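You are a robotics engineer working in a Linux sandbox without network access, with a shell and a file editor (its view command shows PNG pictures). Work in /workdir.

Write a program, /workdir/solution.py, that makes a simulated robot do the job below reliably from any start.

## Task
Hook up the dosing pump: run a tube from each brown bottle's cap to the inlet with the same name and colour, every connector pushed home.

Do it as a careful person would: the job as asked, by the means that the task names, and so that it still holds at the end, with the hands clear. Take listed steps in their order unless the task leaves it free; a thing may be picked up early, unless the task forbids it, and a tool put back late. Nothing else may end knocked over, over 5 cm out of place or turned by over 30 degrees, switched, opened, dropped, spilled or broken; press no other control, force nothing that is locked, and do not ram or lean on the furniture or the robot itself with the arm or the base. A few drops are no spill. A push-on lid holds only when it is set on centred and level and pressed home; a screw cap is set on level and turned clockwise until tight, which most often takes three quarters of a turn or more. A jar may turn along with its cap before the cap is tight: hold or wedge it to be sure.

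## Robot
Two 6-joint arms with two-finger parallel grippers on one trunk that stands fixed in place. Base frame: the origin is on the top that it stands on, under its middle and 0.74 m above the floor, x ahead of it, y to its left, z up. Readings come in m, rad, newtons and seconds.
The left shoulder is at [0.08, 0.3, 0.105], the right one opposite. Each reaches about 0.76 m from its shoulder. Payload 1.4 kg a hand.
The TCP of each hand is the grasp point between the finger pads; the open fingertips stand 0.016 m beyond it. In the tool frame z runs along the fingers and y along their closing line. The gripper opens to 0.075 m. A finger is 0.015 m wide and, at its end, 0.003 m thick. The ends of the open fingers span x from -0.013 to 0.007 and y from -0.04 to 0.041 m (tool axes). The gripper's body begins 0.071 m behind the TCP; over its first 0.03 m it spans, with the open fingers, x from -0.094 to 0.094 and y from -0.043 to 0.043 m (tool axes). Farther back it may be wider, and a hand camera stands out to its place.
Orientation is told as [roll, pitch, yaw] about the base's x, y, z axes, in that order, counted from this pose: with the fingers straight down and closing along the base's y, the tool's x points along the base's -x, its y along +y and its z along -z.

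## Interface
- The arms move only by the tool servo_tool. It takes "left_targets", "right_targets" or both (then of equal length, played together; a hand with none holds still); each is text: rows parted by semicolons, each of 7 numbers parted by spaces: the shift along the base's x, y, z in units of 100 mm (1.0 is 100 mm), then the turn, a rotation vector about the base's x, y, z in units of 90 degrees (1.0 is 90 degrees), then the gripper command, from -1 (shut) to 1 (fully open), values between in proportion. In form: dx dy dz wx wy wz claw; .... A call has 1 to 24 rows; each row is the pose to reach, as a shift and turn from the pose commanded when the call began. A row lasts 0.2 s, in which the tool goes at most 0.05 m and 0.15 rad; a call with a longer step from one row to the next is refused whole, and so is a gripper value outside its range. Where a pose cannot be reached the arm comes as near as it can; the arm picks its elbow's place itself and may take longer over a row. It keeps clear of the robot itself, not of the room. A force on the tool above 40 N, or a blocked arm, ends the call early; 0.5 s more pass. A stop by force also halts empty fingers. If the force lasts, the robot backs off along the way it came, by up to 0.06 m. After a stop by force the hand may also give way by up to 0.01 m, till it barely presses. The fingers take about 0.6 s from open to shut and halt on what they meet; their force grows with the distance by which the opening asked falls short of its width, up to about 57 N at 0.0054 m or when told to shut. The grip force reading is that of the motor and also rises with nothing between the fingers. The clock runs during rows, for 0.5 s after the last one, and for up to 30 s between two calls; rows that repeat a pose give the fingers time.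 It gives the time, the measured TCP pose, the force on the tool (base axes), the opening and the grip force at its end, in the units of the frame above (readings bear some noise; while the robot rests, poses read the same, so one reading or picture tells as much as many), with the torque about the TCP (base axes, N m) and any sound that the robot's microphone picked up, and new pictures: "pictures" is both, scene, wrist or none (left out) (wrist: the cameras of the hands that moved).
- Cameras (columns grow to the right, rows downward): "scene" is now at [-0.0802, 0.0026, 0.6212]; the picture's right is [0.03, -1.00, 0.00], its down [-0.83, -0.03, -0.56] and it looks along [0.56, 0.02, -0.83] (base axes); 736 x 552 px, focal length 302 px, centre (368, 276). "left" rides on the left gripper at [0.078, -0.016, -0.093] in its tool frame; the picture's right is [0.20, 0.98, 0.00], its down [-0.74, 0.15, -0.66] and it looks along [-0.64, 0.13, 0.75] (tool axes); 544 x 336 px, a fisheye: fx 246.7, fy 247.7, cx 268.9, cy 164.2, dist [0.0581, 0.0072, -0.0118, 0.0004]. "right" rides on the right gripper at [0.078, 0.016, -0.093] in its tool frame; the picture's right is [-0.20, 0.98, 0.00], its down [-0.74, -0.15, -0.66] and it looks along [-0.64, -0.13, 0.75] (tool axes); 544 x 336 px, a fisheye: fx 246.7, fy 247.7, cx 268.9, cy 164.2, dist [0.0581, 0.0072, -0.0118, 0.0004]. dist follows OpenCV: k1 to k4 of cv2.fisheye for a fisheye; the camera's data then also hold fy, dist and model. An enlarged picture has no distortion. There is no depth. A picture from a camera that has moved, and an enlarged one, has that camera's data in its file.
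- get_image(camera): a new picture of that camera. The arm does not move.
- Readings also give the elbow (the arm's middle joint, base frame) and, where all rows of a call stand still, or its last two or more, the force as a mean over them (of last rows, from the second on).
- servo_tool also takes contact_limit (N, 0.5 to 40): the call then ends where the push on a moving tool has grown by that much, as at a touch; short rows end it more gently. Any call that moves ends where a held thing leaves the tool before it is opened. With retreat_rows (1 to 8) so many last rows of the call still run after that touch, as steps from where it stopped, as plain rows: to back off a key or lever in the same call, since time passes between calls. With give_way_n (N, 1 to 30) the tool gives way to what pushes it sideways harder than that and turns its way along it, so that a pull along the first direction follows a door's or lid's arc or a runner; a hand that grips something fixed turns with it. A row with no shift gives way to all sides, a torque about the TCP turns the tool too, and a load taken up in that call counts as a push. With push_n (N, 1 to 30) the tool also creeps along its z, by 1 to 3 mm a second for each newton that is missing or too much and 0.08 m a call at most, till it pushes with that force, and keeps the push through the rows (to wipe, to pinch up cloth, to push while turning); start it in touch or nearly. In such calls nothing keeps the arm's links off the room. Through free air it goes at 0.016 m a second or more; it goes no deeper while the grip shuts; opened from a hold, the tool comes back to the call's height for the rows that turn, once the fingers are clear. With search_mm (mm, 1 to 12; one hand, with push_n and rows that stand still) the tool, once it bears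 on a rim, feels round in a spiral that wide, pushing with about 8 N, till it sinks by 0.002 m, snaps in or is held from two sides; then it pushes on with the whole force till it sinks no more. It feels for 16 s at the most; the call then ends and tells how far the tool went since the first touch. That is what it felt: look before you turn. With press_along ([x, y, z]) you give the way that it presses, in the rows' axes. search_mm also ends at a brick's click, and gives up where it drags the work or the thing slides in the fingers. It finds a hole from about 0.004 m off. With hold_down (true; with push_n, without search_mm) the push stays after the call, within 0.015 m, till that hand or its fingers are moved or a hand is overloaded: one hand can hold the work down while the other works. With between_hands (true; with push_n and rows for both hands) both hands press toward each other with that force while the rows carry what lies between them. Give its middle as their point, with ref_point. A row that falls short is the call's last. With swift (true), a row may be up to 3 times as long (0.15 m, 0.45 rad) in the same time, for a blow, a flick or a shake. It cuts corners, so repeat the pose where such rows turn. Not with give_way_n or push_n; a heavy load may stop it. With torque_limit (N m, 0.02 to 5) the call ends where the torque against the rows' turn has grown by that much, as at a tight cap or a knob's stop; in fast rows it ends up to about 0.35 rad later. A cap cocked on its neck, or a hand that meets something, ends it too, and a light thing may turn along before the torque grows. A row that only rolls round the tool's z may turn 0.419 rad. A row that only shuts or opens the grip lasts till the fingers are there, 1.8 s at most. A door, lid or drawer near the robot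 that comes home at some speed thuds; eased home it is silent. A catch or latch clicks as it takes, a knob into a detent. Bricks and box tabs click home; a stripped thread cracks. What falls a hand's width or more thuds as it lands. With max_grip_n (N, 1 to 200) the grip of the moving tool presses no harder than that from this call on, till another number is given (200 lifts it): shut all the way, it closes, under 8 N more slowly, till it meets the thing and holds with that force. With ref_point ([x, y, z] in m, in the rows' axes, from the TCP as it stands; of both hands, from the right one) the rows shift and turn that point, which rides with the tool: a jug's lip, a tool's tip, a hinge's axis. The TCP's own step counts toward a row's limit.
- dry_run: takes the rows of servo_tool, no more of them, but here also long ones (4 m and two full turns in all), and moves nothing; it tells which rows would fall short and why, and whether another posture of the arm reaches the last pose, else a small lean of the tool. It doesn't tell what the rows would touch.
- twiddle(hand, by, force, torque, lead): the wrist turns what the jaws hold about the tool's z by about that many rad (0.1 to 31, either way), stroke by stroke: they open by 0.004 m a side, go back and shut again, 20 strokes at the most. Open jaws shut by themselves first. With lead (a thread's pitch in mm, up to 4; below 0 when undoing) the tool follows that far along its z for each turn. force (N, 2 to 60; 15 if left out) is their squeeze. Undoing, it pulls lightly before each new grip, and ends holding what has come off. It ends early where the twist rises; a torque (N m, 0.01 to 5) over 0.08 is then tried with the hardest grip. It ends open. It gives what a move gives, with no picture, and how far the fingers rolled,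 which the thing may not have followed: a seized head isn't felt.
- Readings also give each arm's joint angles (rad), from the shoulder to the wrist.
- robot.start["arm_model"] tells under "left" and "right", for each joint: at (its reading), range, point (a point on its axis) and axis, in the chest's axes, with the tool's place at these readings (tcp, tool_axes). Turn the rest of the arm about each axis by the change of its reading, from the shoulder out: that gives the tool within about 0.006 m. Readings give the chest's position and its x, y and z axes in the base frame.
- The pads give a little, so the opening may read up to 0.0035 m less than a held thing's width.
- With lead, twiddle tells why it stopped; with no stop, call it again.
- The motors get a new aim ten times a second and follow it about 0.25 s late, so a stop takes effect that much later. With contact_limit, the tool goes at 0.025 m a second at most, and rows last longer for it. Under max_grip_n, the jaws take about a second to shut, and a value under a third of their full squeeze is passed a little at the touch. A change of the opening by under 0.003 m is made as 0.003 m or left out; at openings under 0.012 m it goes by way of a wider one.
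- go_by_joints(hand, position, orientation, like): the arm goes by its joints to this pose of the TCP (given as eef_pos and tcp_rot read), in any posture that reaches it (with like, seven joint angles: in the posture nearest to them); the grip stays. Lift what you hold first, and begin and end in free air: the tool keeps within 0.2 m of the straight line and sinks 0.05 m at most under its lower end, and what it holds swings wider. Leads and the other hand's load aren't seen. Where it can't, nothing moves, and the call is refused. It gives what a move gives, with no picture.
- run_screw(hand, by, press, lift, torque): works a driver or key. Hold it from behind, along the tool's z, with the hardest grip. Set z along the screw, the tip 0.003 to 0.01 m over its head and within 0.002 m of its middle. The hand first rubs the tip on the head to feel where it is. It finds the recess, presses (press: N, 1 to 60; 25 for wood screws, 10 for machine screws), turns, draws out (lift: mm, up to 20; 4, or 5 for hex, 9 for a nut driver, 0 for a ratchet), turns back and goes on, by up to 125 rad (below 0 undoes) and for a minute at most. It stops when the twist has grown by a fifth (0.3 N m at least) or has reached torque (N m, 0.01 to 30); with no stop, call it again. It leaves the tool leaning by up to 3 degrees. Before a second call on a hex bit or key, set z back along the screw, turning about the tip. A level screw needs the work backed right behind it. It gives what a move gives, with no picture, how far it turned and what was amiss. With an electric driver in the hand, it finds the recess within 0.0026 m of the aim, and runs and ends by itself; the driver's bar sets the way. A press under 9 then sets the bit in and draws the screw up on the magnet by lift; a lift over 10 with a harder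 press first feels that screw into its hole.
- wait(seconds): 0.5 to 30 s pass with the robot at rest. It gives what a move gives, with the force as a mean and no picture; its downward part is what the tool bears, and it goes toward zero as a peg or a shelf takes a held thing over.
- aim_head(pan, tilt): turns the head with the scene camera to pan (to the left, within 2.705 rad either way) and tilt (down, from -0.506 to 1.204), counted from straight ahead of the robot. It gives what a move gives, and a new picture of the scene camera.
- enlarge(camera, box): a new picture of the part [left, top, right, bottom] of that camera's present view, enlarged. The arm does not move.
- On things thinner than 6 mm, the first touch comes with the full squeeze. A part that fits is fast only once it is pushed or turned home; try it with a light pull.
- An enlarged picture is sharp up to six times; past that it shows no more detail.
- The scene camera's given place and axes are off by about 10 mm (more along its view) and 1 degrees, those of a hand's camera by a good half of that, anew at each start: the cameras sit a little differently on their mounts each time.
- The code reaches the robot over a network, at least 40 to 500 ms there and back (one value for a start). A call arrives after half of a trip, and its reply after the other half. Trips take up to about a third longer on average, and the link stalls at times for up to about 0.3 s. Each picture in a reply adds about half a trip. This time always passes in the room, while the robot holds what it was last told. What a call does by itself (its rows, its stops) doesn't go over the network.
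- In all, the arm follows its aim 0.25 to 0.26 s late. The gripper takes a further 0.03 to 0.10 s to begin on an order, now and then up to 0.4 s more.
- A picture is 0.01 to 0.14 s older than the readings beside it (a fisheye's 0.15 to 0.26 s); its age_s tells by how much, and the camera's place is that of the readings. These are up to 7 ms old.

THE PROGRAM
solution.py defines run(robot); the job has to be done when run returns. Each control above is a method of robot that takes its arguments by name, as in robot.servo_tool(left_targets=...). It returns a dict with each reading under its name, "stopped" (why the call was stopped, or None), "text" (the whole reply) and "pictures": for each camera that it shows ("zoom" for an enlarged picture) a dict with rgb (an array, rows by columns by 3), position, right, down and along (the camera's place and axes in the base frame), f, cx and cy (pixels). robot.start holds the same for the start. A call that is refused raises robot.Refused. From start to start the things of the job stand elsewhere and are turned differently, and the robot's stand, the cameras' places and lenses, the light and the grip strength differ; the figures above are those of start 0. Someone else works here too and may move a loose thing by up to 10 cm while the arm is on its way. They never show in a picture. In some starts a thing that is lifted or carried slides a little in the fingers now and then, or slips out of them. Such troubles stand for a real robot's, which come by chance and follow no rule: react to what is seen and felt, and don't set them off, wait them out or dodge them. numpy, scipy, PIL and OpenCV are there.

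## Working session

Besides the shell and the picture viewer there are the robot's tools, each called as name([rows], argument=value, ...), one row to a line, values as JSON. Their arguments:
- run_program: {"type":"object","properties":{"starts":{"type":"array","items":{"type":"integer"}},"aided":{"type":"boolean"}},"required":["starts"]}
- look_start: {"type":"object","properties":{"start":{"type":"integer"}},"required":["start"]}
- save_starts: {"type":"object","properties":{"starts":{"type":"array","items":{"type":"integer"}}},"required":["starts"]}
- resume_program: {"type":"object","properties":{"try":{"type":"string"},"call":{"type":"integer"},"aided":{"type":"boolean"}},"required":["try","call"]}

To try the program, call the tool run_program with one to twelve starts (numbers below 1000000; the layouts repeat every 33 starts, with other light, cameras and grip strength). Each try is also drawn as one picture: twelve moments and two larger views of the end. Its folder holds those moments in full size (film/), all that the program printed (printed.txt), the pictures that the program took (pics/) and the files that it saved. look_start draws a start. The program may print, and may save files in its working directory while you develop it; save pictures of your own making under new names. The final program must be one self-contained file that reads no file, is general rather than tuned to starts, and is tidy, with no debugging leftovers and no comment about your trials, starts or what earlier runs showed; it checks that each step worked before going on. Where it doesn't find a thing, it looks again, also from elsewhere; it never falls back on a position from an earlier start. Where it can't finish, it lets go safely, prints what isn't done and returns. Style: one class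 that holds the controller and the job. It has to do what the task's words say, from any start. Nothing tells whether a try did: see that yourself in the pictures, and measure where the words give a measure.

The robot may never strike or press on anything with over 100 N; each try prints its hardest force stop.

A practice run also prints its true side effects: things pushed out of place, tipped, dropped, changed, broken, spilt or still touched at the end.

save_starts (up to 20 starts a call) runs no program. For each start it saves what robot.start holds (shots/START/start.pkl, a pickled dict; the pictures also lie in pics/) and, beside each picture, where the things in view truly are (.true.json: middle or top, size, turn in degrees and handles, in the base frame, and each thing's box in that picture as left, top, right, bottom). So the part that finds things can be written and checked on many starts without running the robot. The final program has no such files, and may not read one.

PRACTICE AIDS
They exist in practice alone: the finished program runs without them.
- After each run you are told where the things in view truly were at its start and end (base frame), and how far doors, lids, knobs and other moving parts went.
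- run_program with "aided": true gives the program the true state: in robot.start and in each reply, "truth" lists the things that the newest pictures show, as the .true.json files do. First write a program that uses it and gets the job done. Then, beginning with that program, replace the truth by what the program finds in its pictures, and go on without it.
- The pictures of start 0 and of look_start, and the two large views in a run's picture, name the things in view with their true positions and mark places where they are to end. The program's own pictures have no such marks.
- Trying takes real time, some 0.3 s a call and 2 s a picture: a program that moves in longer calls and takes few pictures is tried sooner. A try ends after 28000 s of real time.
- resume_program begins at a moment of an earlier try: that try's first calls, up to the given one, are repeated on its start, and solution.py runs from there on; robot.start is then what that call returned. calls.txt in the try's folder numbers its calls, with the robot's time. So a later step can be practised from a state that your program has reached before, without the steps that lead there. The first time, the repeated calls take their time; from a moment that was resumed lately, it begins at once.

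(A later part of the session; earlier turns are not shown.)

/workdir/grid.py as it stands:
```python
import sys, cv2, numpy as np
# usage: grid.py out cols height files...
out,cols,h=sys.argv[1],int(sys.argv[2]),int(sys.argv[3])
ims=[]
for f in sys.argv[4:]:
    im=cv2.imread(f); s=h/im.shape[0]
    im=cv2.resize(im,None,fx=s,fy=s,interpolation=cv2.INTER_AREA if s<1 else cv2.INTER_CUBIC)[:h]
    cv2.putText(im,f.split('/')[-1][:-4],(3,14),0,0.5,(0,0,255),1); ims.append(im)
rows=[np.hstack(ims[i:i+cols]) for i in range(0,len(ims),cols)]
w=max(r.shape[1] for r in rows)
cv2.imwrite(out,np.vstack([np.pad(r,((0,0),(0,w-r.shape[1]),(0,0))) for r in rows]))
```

View /workdir/v/a.png

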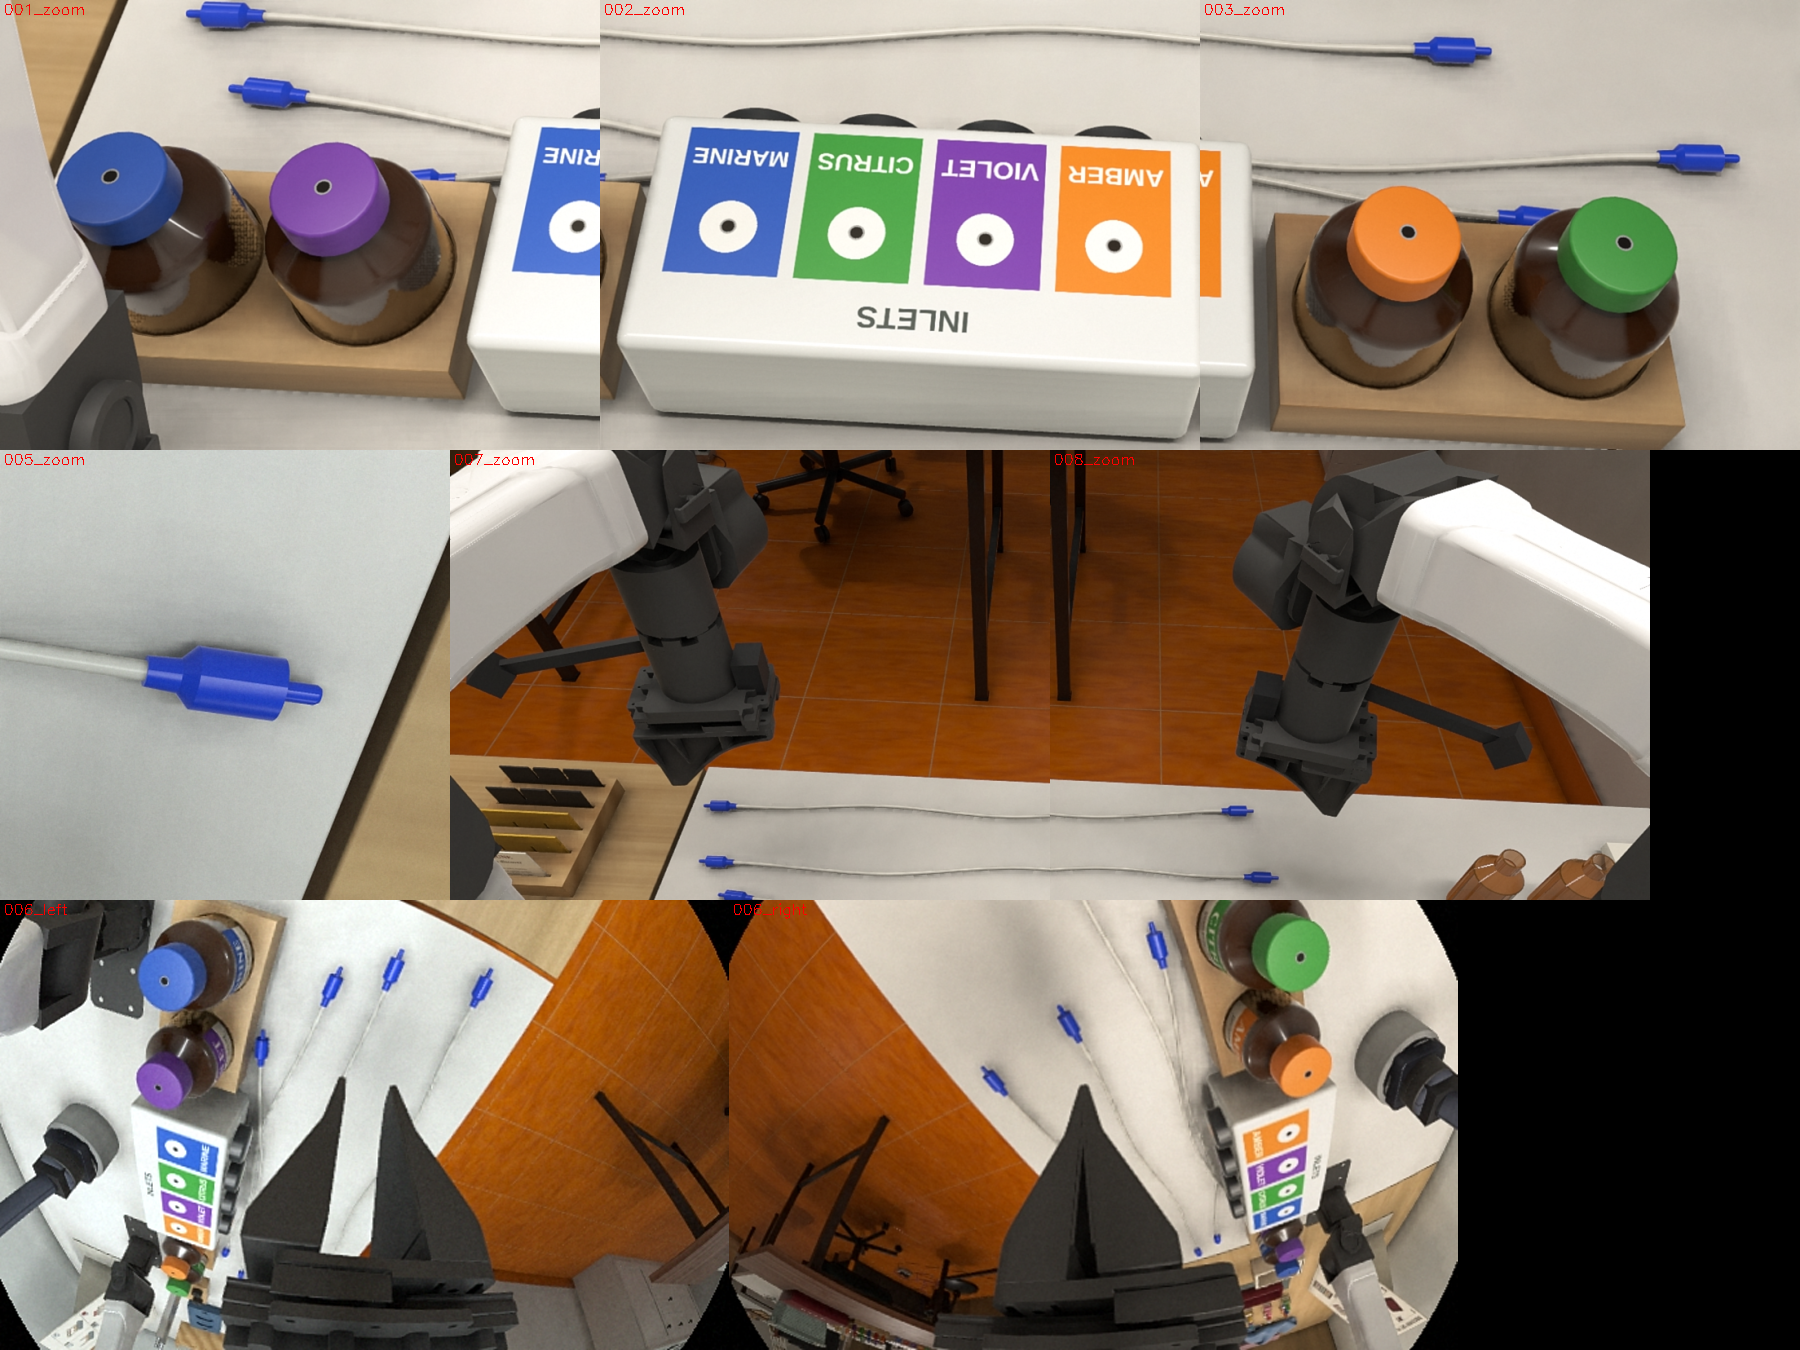

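```bash
cd /workdir && cat > kin.py <<'E'
import numpy as np, pickle
from scipy.spatial.transform import Rotation as Rot
R0=np.diag([-1.,1,-1])
def rv(v): return Rot.from_rotvec(v).as_matrix()
def rpy2R(r): return Rot.from_euler('xyz',r).as_matrix()@R0
def rod(a,t):
    K=np.array([[0,-a[2],a[1]],[a[2],0,-a[0]],[-a[1],a[0],0]])
    return np.eye(3)+np.sin(t)*K+(1-np.cos(t))*K@K
class Arm:
    def __init__(s,m,chest):
        k=[i for i,a in enumerate(m['axis']) if np.linalg.norm(a)>0.5]
        s.k=k
        s.at=np.array(m['at'])[k]; s.rng=np.array(m['range'])[k]
        s.pt=np.array(m['point'])[k]+chest; s.ax=np.array(m['axis'])[k]; s.ax/=np.linalg.norm(s.ax,axis=1)[:,None]
        s.tcp=np.array(m['tcp'])+chest; s.R=np.array(m['tool_axes']).T
    def fk(s,q):
        R=np.eye(3); t=np.zeros(3); P=[];A=[]
        for i in range(6):
            p=R@s.pt[i]+t; a=R@s.ax[i]; P.append(p);A.append(a)
            Ri=rod(a,q[i]-s.at[i]); R=Ri@R; t=Ri@(t-p)+p
        return R@s.tcp+t,R@s.R,np.array(P),np.array(A)
    def ik(s,p,R,q0,n=60):
        q=q0.copy()
        for _ in range(n):
            pp,RR,P,A=s.fk(q)
            e=np.r_[p-pp,0.2*Rot.from_matrix(R@RR.T).as_rotvec()]
            if np.linalg.norm(e)<1e-4: break
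            J=np.vstack([np.cross(A,pp-P).T,0.2*A.T])
            dq=np.linalg.solve(J.T@J+1e-4*np.eye(6),J.T@e)
            dq*=min(1,0.4/np.abs(dq).max())
            q=np.clip(q+dq,s.rng[:,0],s.rng[:,1])
        return q,np.linalg.norm(e)
    def margin(s,q): return min((q-s.rng[:,0]).min(),(s.rng[:,1]-q).min())
d=pickle.load(open('/workdir/shots/0/start.pkl','rb'))
ARM={h:Arm(d['arm_model'][h],np.array(d['chest position'])) for h in ('left','right')}
if __name__=='__main__':
    np.set_printoptions(precision=4,suppress=True,linewidth=150)
    for h,q in (('left',[0.197, -0.047,  1.669, 1.527, 1.578, -1.201]),('right',[0.545, 0.096,  1.559, 1.504, 1.571, -0.855])):
        p,R,P,A=ARM[h].fk(np.array(q)); print(p,Rot.from_matrix(R@R0.T).as_euler('xyz'))
    for h in ARM:
        p,R,P,A=ARM[h].fk(np.array([0,0,np.pi/2,0,np.pi/2,0])); print(p,'\n',R,'\n',P,'\n',A)
E
python3 kin.py
python3 - <<'E'
import json,numpy as np
c=json.load(open('/workdir/runs/004_start0/pics/002_zoom.json')); print(c)
def ray(c,u,v): 
    return np.array(c['along'])+np.array(c['right'])*(u-c['cx'])/c['f']+np.array(c['down'])*(v-c['cy'])/c['f']
for z in (0.06,0.07,0.08,0.09):
  for u,v in [(728,225),(857,232),(985,239),(1114,245)]:
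    r=ray(c,(u-600)*552/450,v*552/450); p=np.array(c['position']); print(z,(p+r*(z-p[2])/r[2]).round(4))
E
```

```text
[0.3013 0.2948 0.1761] [-0.0042  0.0094 -1.3982]
[ 0.3008 -0.193   0.1672] [0.013  0.0114 1.4002]
[0.5653 0.2999 0.3849] 
 [[ 0.0001  0.0001  1.    ]
 [ 0.0001  1.     -0.    ]
 [-1.      0.0001  0.0001]] 
 [[0.06   0.2999 0.064 ]
 [0.08   0.2998 0.1049]
 [0.08   0.2999 0.369 ]
 [0.325  0.2999 0.429 ]
 [0.3989 0.2998 0.4684]
 [0.4343 0.2999 0.4289]] 
 [[ 0.      0.     -1.    ]
 [ 0.      1.      0.    ]
 [ 0.      1.      0.    ]
 [ 0.      1.     -0.    ]
 [-0.0001 -0.      1.    ]
 [-1.      0.     -0.0001]]
[ 0.5652 -0.3001  0.385 ] 
 [[ 0.0001 -0.0001  1.    ]
 [-0.0001  1.      0.0002]
 [-1.     -0.      0.0001]] 
 [[ 0.06   -0.3001  0.064 ]
 [ 0.08   -0.3001  0.1049]
 [ 0.0799 -0.3001  0.3689]
 [ 0.325  -0.3001  0.4289]
 [ 0.399  -0.3001  0.4684]
 [ 0.4343 -0.3001  0.4289]] 
 [[ 0.      0.      1.    ]
 [-0.0001  1.      0.    ]
 [-0.0001  1.      0.    ]
 [-0.0001  1.     -0.    ]
 [ 0.0001 -0.     -1.    ]
 [ 1.      0.0002  0.0001]]
{'position': [-0.0802, 0.0026, 0.6212], 'right': [0.0325, -0.9995, 0.0], 'down': [-0.8264, -0.0269, -0.5624], 'along': [0.5621, 0.0183, -0.8269], 'f': 1851.5, 'cx': 539.7, 'cy': -24.5, 'age_s': 0.042}
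0.06 [0.1773 0.1374 0.06  ]
0.06 [0.1759 0.0849 0.06  ]
0.06 [0.1745 0.033  0.06  ]
0.06 [ 0.1736 -0.0189  0.06  ]
0.07 [0.1727 0.135  0.07  ]
0.07 [0.1713 0.0834 0.07  ]
0.07 [0.17   0.0325 0.07  ]
0.07 [ 0.1691 -0.0185  0.07  ]
0.08 [0.1681 0.1326 0.08  ]
0.08 [0.1668 0.0819 0.08  ]
0.08 [0.1654 0.032  0.08  ]
0.08 [ 0.1646 -0.0181  0.08  ]
0.09 [0.1635 0.1302 0.09  ]
0.09 [0.1622 0.0805 0.09  ]
0.09 [0.1609 0.0314 0.09  ]
0.09 [ 0.16   -0.0177  0.09  ]
```

```bash
cd /workdir && cat > base.py <<'E'
import numpy as np, json, time, cv2
from scipy.spatial.transform import Rotation as Rot
np.set_printoptions(precision=4,suppress=True,linewidth=170)
R0=np.diag([-1.,1,-1])
def rv(v): return Rot.from_rotvec(v).as_matrix()
def lg(R): return Rot.from_matrix(R).as_rotvec()
def unit(v): v=np.asarray(v,float); return v/np.linalg.norm(v)
def rpy2R(r): return Rot.from_euler('xyz',r).as_matrix()@R0
def rod(a,t):
    K=np.array([[0,-a[2],a[1]],[a[2],0,-a[0]],[-a[1],a[0],0]])
    return np.eye(3)+np.sin(t)*K+(1-np.cos(t))*K@K
MODEL=__MODEL__
class Arm:
    def __init__(s,m,chest):
        k=[i for i,a in enumerate(m['axis']) if np.linalg.norm(a)>0.5]
        s.k=k
        s.at=np.array(m['at'])[k]; s.rng=np.array(m['range'])[k]
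        s.pt=np.array(m['point'])[k]+chest; s.ax=np.array(m['axis'])[k]; s.ax/=np.linalg.norm(s.ax,axis=1)[:,None]
        s.tcp=np.array(m['tcp'])+chest; s.R=Rot.from_matrix(np.array(m['tool_axes']).T).as_matrix()
    def fk(s,q):
        R=np.eye(3); t=np.zeros(3); P=[];A=[]
        for i in range(6):
            p=R@s.pt[i]+t; a=R@s.ax[i]; P.append(p);A.append(a)
            Ri=rod(a,q[i]-s.at[i]); R=Ri@R; t=Ri@(t-p)+p
        return R@s.tcp+t,R@s.R,np.array(P),np.array(A)
    def ik(s,p,R,q0,n=60):
        q=q0.copy()
        for _ in range(n):
            pp,RR,P,A=s.fk(q)
            e=np.r_[p-pp,0.2*lg(R@RR.T)]
            if np.linalg.norm(e)<1e-4: break
            J=np.vstack([np.cross(A,pp-P).T,0.2*A.T])
            dq=np.linalg.solve(J.T@J+1e-4*np.eye(6),J.T@e)
            dq*=min(1,0.4/np.abs(dq).max())
            q=np.clip(q+dq,s.rng[:,0],s.rng[:,1])
        return q,np.linalg.norm(e)
    def margin(s,q): return min((q-s.rng[:,0]).min(),(s.rng[:,1]-q).min())
def ray(c,u,v):
    return np.array(c['along'])+np.array(c['right'])*(u-c['cx'])/c['f']+np.array(c['down'])*(v-c['cy'])/c['f']
def proj(c,p):
    d=np.asarray(p)-c['position']; x,y,z=d@c['right'],d@c['down'],d@c['along']
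    if c.get('model')=='fisheye':
        r=np.hypot(x,y); t=np.arctan2(r,z); k=c['dist']; td=t*(1+k[0]*t**2+k[1]*t**4+k[2]*t**6+k[3]*t**8)
        return np.array([c['cx']+c['f']*td*x/r,c['cy']+c['fy']*td*y/r])
    return np.array([c['cx']+c['f']*x/z,c['cy']+c['f']*y/z])
class B:
    def __init__(s,robot):
        s.r=robot; s.last=robot.start
        m=robot.start.get('arm_model',MODEL)
        s.arm={h:Arm(m[h],np.array([0,0,0.1049])) for h in ('left','right')}
        s.cmd={h:s.pose(h) for h in s.arm}
        s.claw={h:(1.0 if s.last[h+'_width']>0.07 else -1.0 if s.last[h+'_finger_force']>5 else s.last[h+'_width']/0.0375-1) for h in s.arm}
        s.pics=dict(robot.start.get('pictures',{}))
    def pose(s,h): return np.array(s.last[h+'_eef_pos']),rpy2R(s.last[h+'_tcp_rot'])
    def q(s,h): return np.array(s.last[h+'_joint angles'])[s.arm[h].k]
    def take(s,r):
        if 'left_eef_pos' in r: s.last=r
        s.pics.update(r.get('pictures',{}))
        if 'truth' in r: s.truth=r['truth']
        return r
    def send(s,paths,**kw):
        n=max(len(p) for p in paths.values()); r=None
        pic=kw.pop('pictures',None)
        for i in range(0,n,24):
            a={}
            for h,path in paths.items():
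                path=(path+[path[-1]]*n)[:n][i:i+24]
                p0,Ra=s.cmd[h]
                a[h+'_targets']=';'.join(' '.join('%.5f'%x for x in np.r_[(p-p0)*10,lg(R@Ra.T)/(np.pi/2),g]) for p,R,g in path)
                s.cmd[h]=path[-1][:2]; s.claw[h]=path[-1][2]
            if pic and i+24>=n: a['pictures']=pic
            r=s.take(s.r.servo_tool(**a,**kw))
            if r['stopped']:
                print('STOPPED',r['stopped'])
                for h in paths: s.cmd[h]=s.pose(h)
                break
        return r
    def line(s,h,p,R=None,g=None,step=0.04,start=None):
        p0,Ra=start or s.cmd[h]; R=Ra if R is None else R; g=s.claw[h] if g is None else g
        p=np.array(p,float); w=lg(R@Ra.T); n=max(1,int(np.ceil(max(np.linalg.norm(p-p0)/step,np.linalg.norm(w)/0.14))))
        return [(p0+(p-p0)*t,rv(w*t)@Ra,g) for t in np.arange(1,n+1)/n]
    def go(s,h,p,R=None,g=None,step=0.04,hold=0,**kw):
        L=s.line(h,p,R,g,step)
        return s.send({h:L+[L[-1]]*hold},**kw)
    def zoom(s,cam,p,half):
        c=s.pics[cam]
        if cam!='scene':
            c=s.cam(cam)
        u,v=proj(c,p); H,W=c['rgb'].shape[:2]
        hv=half*0.75 if cam=='scene' else half
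        u=np.clip(u,half,W-half); v=np.clip(v,hv,H-hv)
        return s.take(s.r.enlarge(camera=cam,box=[int(u-half),int(v-hv),int(u+half),int(v+hv)]))['pictures']['zoom']
    def cam(s,h):
        p,R=s.pose(h); sg=-1 if h=='left' else 1
        c=dict(s.pics[h]); c['position']=p+R@[0.078,0.016*sg,-0.093]
        c['right']=R@[-0.2*sg,0.98,0]; c['down']=R@[-0.74,-0.15*sg,-0.66]; c['along']=R@[-0.64,-0.13*sg,0.75]
        return c
    def show(s,h,tag=''):
        p,R=s.pose(h); pc,Rc=s.cmd[h]; L=s.last
        print(tag,h,'t',L['time'],'p',p,'err mm',((p-pc)*1e3).round(1),'deg',np.degrees(lg(R@Rc.T)).round(1),'F',L[h+'_wrist_force'],'w',L[h+'_width'],L[h+'_finger_force'],'q',s.q(h).round(2),[ (k,v) for k,v in L.items() if 'sound' in k or 'search' in k or 'hear' in k])
E
python3 - <<'E'
import pickle
d=pickle.load(open('/workdir/shots/0/start.pkl','rb'))
s=open('/workdir/base.py').read().replace('__MODEL__',repr(d['arm_model']))
open('/workdir/base.py','w').write(s)
E
cat > e1.py <<'E'
def run(robot):
    b=B(robot); C=np.array(robot.start['pictures']['scene']['position'])
    h='left'
    p=np.array([0.36,0.02,0.17])
    # tool y towards the scene camera
    y=unit(C-p-[0,0,0.04]); 
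    for sg in (1,):
        x=np.array([0,-1.,0]); x=unit(x-y*(x@y)); yy=-y; z=np.cross(x,yy)
        R=np.c_[x,yy,z]; print(R)
        q,e=b.arm[h].ik(p,R,b.q(h)); print(q,e)
        if e>0.01:
            yy=y; z=np.cross(x,yy); R=np.c_[x,yy,z]; q,e=b.arm[h].ik(p,R,b.q(h)); print(q,e)
    Rv=rv([0,0,np.pi/2])@R0
    b.go(h,[0.38,0.0,0.10],Rv,g=-0.68); b.show(h)
    # right camera looks at the left hand from the side
    b.go(h,p,R,pictures='both'); b.show(h)
    b.zoom('scene',p-R[:,2]*0.07,110); b.zoom('scene',p,45)
    b.go(h,p,R,g=0.0,hold=3)
    R2=R@rv([0,0,-np.pi/2]); q,e=b.arm[h].ik(p,R2,b.q(h)); print(q,e)
    if e>0.01: R2=R@rv([0,0,np.pi/2])
    b.go(h,p,R2,g=-0.68,pictures='both'); b.show(h)
    b.zoom('scene',p-R2[:,2]*0.07,110); b.zoom('scene',p,45)
    b.zoom(h,b.pose(h)[0],60)
E
cat base.py e1.py > solution.py
```

```text
(no output)
```

run_program(starts=[0])

```text
start 0: the program ran to its end; ended at 10 s after 9 calls; force stops 0; side effects: none; picture: runs/005_start0/film.png
truly, at the start (base frame, m): feed tube middle [0.398, 0.099, 0.003]; tube connector middle [0.41, -0.148, 0.006], turned 3.0 degrees; tube connector middle [0.387, 0.345, 0.006], turned -177.0 degrees; feed tube middle [0.255, -0.028, 0.004]; tube connector middle [0.269, -0.275, 0.006], turned 2.0 degrees; tube connector middle [0.227, 0.217, 0.006], turned -170.0 degrees; feed tube middle [0.317, 0.08, 0.003]; tube connector middle [0.321, -0.167, 0.006], turned 1.0 degrees; tube connector middle [0.312, 0.327, 0.006], turned -179.0 degrees; feed tube middle [0.251, 0.049, 0.003]; tube connector middle [0.232, -0.197, 0.006], turned -5.0 degrees; tube connector middle [0.271, 0.295, 0.006], turned 176.0 degrees; catch bottle middle [0.3, -0.383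, 0.046], turned 90.0 degrees; catch bottle middle [0.3, -0.467, 0.046], turned 90.0 degrees; marine feed bottle middle [0.175, 0.295, 0.055], turned 90.0 degrees; black divider middle [0.395, 0.525, 0.03], turned 90.0 degrees
truly, at the end (base frame, m): feed tube middle [0.398, 0.099, 0.003]; tube connector middle [0.41, -0.148, 0.006], turned 3.0 degrees; tube connector middle [0.387, 0.345, 0.006], turned -177.0 degrees; feed tube middle [0.255, -0.028, 0.004]; tube connector middle [0.269, -0.275, 0.006], turned 2.0 degrees; tube connector middle [0.227, 0.217, 0.006], turned -170.0 degrees; feed tube middle [0.317, 0.08, 0.003]; tube connector middle [0.321, -0.167, 0.006], turned 1.0 degrees; tube connector middle [0.312, 0.327, 0.006], turned -179.0 degrees; feed tube middle [0.251, 0.049, 0.003]; tube connector middle [0.232, -0.197, 0.006], turned -5.0 degrees; tube connector middle [0.271, 0.295, 0.006], turned 176.0 degrees; catch bottle middle [0.3, -0.383, 0.046], turned 90.0 degrees; catch bottle middle [0.3, -0.467, 0.046], turned 90.0 degrees; dosing pump middle [0.184, 0.049, 0.039], turned 90.0 degrees; thumb nut middle [0.185, -0.385, 0.033], turned 90.0 degrees
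[[ 0.0211  0.7305  0.6826]
 [-0.9996  0.0289 -0.    ]
 [-0.0197 -0.6823  0.7308]]
[ 2.0057  1.6662  3.0543 -1.5359  3.1067  1.7059] 0.4790112839671884
[0.5125 1.0006 0.0597 1.5359 1.1877 2.04  ] 0.2465564834324841
 left t 3.0 p [0.3826 0.0248 0.1038] err mm [ 2.6 24.8  3.8] deg [-0.3 -0.2 -7.7] F [-2.1, 0.7, -0.1] w 0.0124 0.2 q [0.61 0.51 1.27 1.36 1.57 2.05] []
 left t 4.0 p [0.384  0.0222 0.1139] err mm [ 24.    2.2 -56.1] deg [ -5.1 -38.6  -8. ] F [-2.4, 1.7, -1.5] w 0.0124 0.1 q [0.59 0.59 1.12 1.49 1.51 2.03] []
[1.0855 1.0979 0.0349 1.5359 2.4656 2.0595] 0.49665909446369005
 left t 8.8 p [0.3858 0.0253 0.1079] err mm [ 25.8   5.3 -62.1] deg [-21.6 -12.6  30.8] F [-1.2, -0.1, -0.9] w 0.0124 0.2 q [0.38 0.81 1.03 1.45 0.84 0.74] []
```

```bash
cd /workdir && P=runs/005_start0/pics; ls $P/*.png; python3 grid.py v/a.png 3 450 $P/00[1-9]_zoom.png
```

```text
runs/005_start0/pics/000_left.png
runs/005_start0/pics/000_right.png
runs/005_start0/pics/000_scene.png
runs/005_start0/pics/002_left.png
runs/005_start0/pics/002_scene.png
runs/005_start0/pics/003_zoom.png
runs/005_start0/pics/004_zoom.png
runs/005_start0/pics/006_left.png
runs/005_start0/pics/006_scene.png
runs/005_start0/pics/007_zoom.png
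runs/005_start0/pics/008_zoom.png
runs/005_start0/pics/009_zoom.png
```

View /workdir/v/a.png

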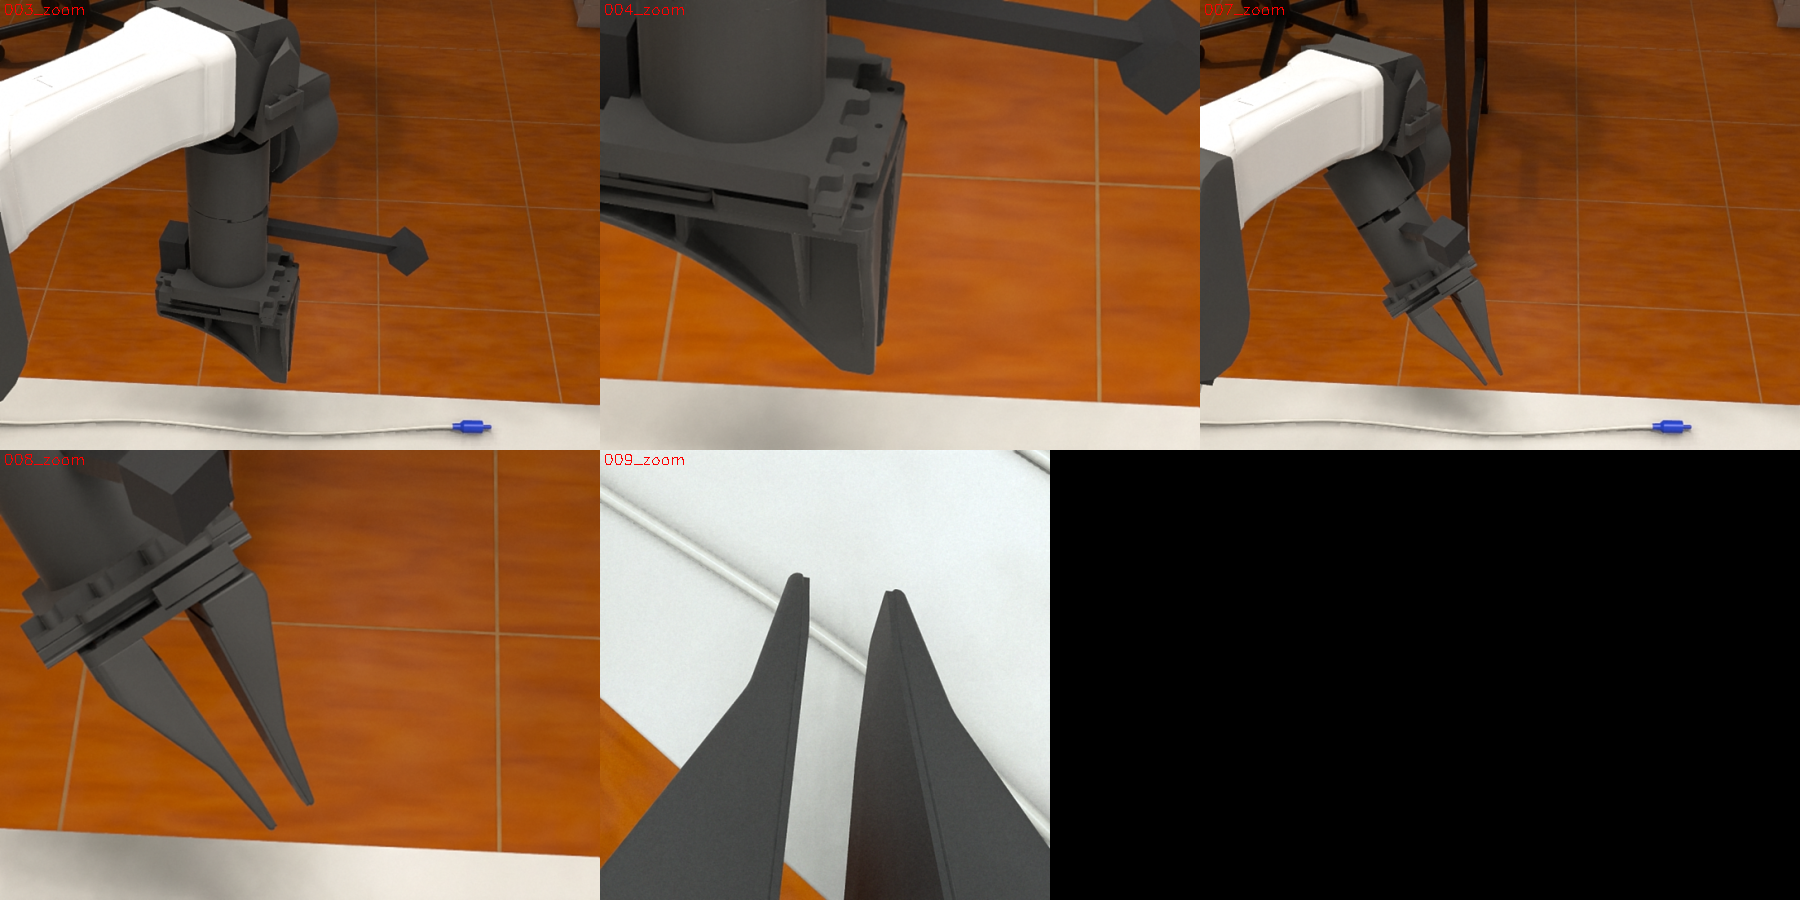

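```bash
cd /workdir && cat > e1.py <<'E'
def run(robot):
    b=B(robot); C=np.array(robot.start['pictures']['scene']['position'])
    h='left'
    p=np.array([0.36,0.0,0.22])
    y=unit(C-p)
    z=unit(np.array([0.1,-1,0])-y*(y@[0.1,-1,0]))
    best=None
    for sg in (1,-1):
        R=np.c_[np.cross(sg*y,z),sg*y,z]
        q,e=b.arm[h].ik(p,R,b.q(h),200); print(q,e)
        if e<0.001: best=(q,R)
    q,R=best
    def jm(q,g):
        q0,_=b.arm[h].ik(*b.cmd[h],b.q(h))
        n=int(np.abs(q-q0).sum()/0.1)+2
        b.send({h:[b.arm[h].fk(q0+(q-q0)*t)[:2]+(g,) for t in np.arange(1,n+1)/n]}); b.show(h)
    jm(q,-0.68)
    b.zoom('scene',p-R[:,2]*0.09,100); b.zoom('scene',p-R[:,2]*0.02,45)
    q2=q.copy(); q2[5]-=np.sign(q[5])*np.pi/2
    jm(q2,-0.68); p,R=b.pose(h)
    b.zoom('scene',p-R[:,2]*0.09,100); b.zoom('scene',p-R[:,2]*0.02,45)
    jm(q2,0.0)
    b.zoom('scene',p-R[:,2]*0.09,100); b.zoom('scene',p-R[:,2]*0.02,45)
    print(b.truth)
E
cat base.py e1.py > solution.py
```

```text
(no output)
```

run_program(starts=[0], aided=true)

```text
start 0: the program ran to its end; ended at 21 s after 11 calls; force stops 0; side effects: none; picture: runs/006_start0/film.png
truly, at the start (base frame, m): feed tube middle [0.398, 0.099, 0.003]; tube connector middle [0.41, -0.148, 0.006], turned 3.0 degrees; tube connector middle [0.387, 0.345, 0.006], turned -177.0 degrees; feed tube middle [0.255, -0.028, 0.004]; tube connector middle [0.269, -0.275, 0.006], turned 2.0 degrees; tube connector middle [0.227, 0.217, 0.006], turned -170.0 degrees; feed tube middle [0.317, 0.08, 0.003]; tube connector middle [0.321, -0.167, 0.006], turned 1.0 degrees; tube connector middle [0.312, 0.327, 0.006], turned -179.0 degrees; feed tube middle [0.251, 0.049, 0.003]; tube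 connector middle [0.232, -0.197, 0.006], turned -5.0 degrees; tube connector middle [0.271, 0.295, 0.006], turned 176.0 degrees; catch bottle middle [0.3, -0.383, 0.046], turned 90.0 degrees; catch bottle middle [0.3, -0.467, 0.046], turned 90.0 degrees; marine feed bottle middle [0.175, 0.295, 0.055], turned 90.0 degrees; black divider middle [0.395, 0.525, 0.03], turned 90.0 degrees
truly, at the end (base frame, m): feed tube middle [0.398, 0.099, 0.003]; tube connector middle [0.41, -0.148, 0.006], turned 3.0 degrees; tube connector middle [0.387, 0.345, 0.006], turned -177.0 degrees; feed tube middle [0.255, -0.028, 0.004]; tube connector middle [0.269, -0.275, 0.006], turned 2.0 degrees; tube connector middle [0.227, 0.217, 0.006], turned -170.0 degrees; feed tube middle [0.317, 0.08, 0.003]; tube connector middle [0.321, -0.167, 0.006], turned 1.0 degrees; tube connector middle [0.312, 0.327, 0.006], turned -179.0 degrees; feed tube middle [0.251, 0.049, 0.003]; tube connector middle [0.232, -0.197, 0.006], turned -5.0 degrees; tube connector middle [0.271, 0.295, 0.006], turned 176.0 degrees; catch bottle middle [0.3, -0.383, 0.046], turned 90.0 degrees; catch bottle middle [0.3, -0.467, 0.046], turned 90.0 degrees; citrus feed bottle middle [0.175, -0.195, 0.055], turned 90.0 degrees; square post middle [0.138, -0.385, 0.091], turned 90.0 degrees
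.16  2.2  -0.92  0.43 -0.71] []
[{'name': 'feed tube', 'centre': [0.398, 0.099, 0.003], 'corners': [[0.388, 0.328, 0.006], [0.41, -0.131, 0.006], [0.41, -0.131, 0.006], [0.388, 0.328, 0.006]], 'top_z': 0.006}, {'name': 'tube connector', 'centre': [0.41, -0.148, 0.006], 'size': [0.012, 0.012, 0.036], 'yaw': 3.0, 'tilt': 90, 'foot_top_z': [-0.002, 0.014]}, {'name': 'tube connector', 'centre': [0.387, 0.345, 0.006], 'size': [0.012, 0.012, 0.036], 'yaw': -177.0, 'tilt': 90, 'foot_top_z': [-0.002, 0.014]}, {'name': 'feed tube', 'centre': [0.255, -0.028, 0.004], 'corners': [[0.23, 0.2, 0.006], [0.268, -0.258, 0.006], [0.268, -0.258, 0.006], [0.23, 0.2, 0.006]], 'top_z': 0.006}, {'name': 'tube connector', 'centre': [0.269, -0.275, 0.006], 'size': [0.012, 0.012, 0.036], 'yaw': 2.0, 'tilt': 90, 'foot_top_z': [-0.002, 0.014]}, {'name': 'tube connector', 'centre': [0.227, 0.217, 0.006], 'size': [0.012, 0.012, 0.036], 'yaw': -170.0, 'tilt': 88, 'foot_top_z': [-0.003, 0.015]}, {'name': 'feed tube', 'centre': [0.317, 0.08, 0.003], 'corners': [[0.313, 0.31, 0.006], [0.321, -0.15, 0.006], [0.321, -0.15, 0.006], [0.313, 0.31, 0.006]], 'top_z': 0.006}, {'name': 'tube connector', 'centre': [0.321, -0.167, 0.006], 'size': [0.012, 0.012, 0.036], 'yaw': 1.0, 'tilt': 90, 'foot_top_z': [-0.002, 0.014]}, {'name': 'tube connector', 'centre': [0.312, 0.327, 0.006], 'size': [0.012, 0.012, 0.036], 'yaw': -179.0, 'tilt': 90, 'foot_top_z': [-0.002, 0.014]}, {'name': 'feed tube', 'centre': [0.251, 0.049, 0.003], 'corners': [[0.234, -0.18, 0.006], [0.234, -0.18, 0.006], [0.27, 0.278, 0.006], [0.27, 0.278, 0.006]], 'top_z': 0.006}, {'name': 'tube connector', 'centre': [0.232, -0.197, 0.006], 'size': [0.012, 0.012, 0.036], 'yaw': -5.0, 'tilt': 90, 'foot_top_z': [-0.002, 0.014]}, {'name': 'tube connector',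 'centre': [0.271, 0.295, 0.006], 'size': [0.012, 0.012, 0.036], 'yaw': 176.0, 'tilt': 90, 'foot_top_z': [-0.002, 0.014]}, {'name': 'catch bottle', 'centre': [0.3, -0.383, 0.046], 'size': [0.048, 0.048, 0.092], 'yaw': 90.0, 'tilt': 0, 'foot_top_z': [0.0, 0.092]}, {'name': 'catch bottle', 'centre': [0.3, -0.467, 0.046], 'size': [0.048, 0.048, 0.092], 'yaw': 90.0, 'tilt': 0, 'foot_top_z': [0.0, 0.092]}, {'name': 'citrus feed bottle', 'centre': [0.175, -0.195, 0.055], 'size': [0.064, 0.064, 0.098], 'yaw': 90.0, 'tilt': 0, 'foot_top_z': [0.006, 0.104]}, {'name': 'square post', 'centre': [0.138, -0.385, 0.091], 'size': [0.014, 0.014, 0.17], 'yaw': 90.0, 'tilt': 0, 'foot_top_z': [0.006, 0.176]}]
```

```bash
cd /workdir && head -5 runs/006_start0/printed.txt | cut -c1-250; cat > ortho.py <<'E'
import json,cv2,numpy as np,re,glob
from base import *
P='runs/006_start0/pics'
L=[l for l in open('runs/006_start0/printed.txt') if l.startswith(' left')]
qs=[np.array(re.search(r'q \[(.*?)\]',l).group(1).split(),float) for l in L]
A=Arm(MODEL['left'],np.array([0,0,0.1049]))
fs=sorted(glob.glob(P+'/*zoom.png'))
out=[]
for i,f in enumerate(fs[:4]):
    c=json.load(open(f[:-3]+'json')); im=cv2.imread(f)
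    p,R,_,_=A.fk(qs[i//2])
    ax=0 if i<2 else 1
    s=0.00035 if i%2==0 else 0.00015
    N=700
    u,v=np.meshgrid((np.arange(N)-N/2)*s,(np.arange(N)-N*0.85)*s)
    X=p+u[...,None]*R[:,ax]+v[...,None]*R[:,2]
    d=X-c['position']; z=d@c['along']
    o=cv2.remap(im,(c['cx']+c['f']*(d@c['right'])/z).astype('f4'),(c['cy']+c['f']*(d@c['down'])/z).astype('f4'),cv2.INTER_LINEAR)
    o=(255*(o/255.)**0.6).astype('u1')
    st=0.02 if i%2==0 else 0.01
    for k in range(-12,13):
        x=int(N/2+k*st/s); y=int(N*0.85+k*st/s)
        cv2.line(o,(x,0),(x,N),(0,255,0) if k else (255,0,0),1); cv2.line(o,(0,y),(N,y),(0,255,0) if k else (255,0,0),1)
    out.append(o)
cv2.imwrite('v/a.png',np.vstack([np.hstack(out[:2]),np.hstack(out[2:])]))
E
python3 ortho.py
```

```text
[ 0.4286  0.5036  2.4204 -1.4585  0.467   2.0595] 0.3924210881399625
[ 0.3857  0.1505  2.2097 -0.9161  0.4309  0.8557] 7.890094867918144e-05
 left t 14.1 p [ 0.3655 -0.0002  0.216 ] err mm [ 5.5 -0.2 -3.9] deg [0.4 0.2 0.9] F [1.4, -0.3, -0.9] w 0.0124 0.0 q [ 0.38  0.16  2.2  -0.9   0.44  0.84] []
 left t 18.5 p [0.4248 0.0036 0.2201] err mm [ 2.7  0.8 -2.6] deg [0.1 0.9 0.3] F [-0.4, -0.1, -0.1] w 0.0124 0.1 q [ 0.38  0.16  2.2  -0.92  0.43 -0.7 ] []
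 left t 20.2 p [0.4246 0.0033 0.2204] err mm [ 2.5  0.5 -2.3] deg [0.1 0.3 0.2] F [0.7, 0.5, -0.7] w 0.0372 0.1 q [ 0.38  0.16  2.2  -0.92  0.43 -0.71] []
```

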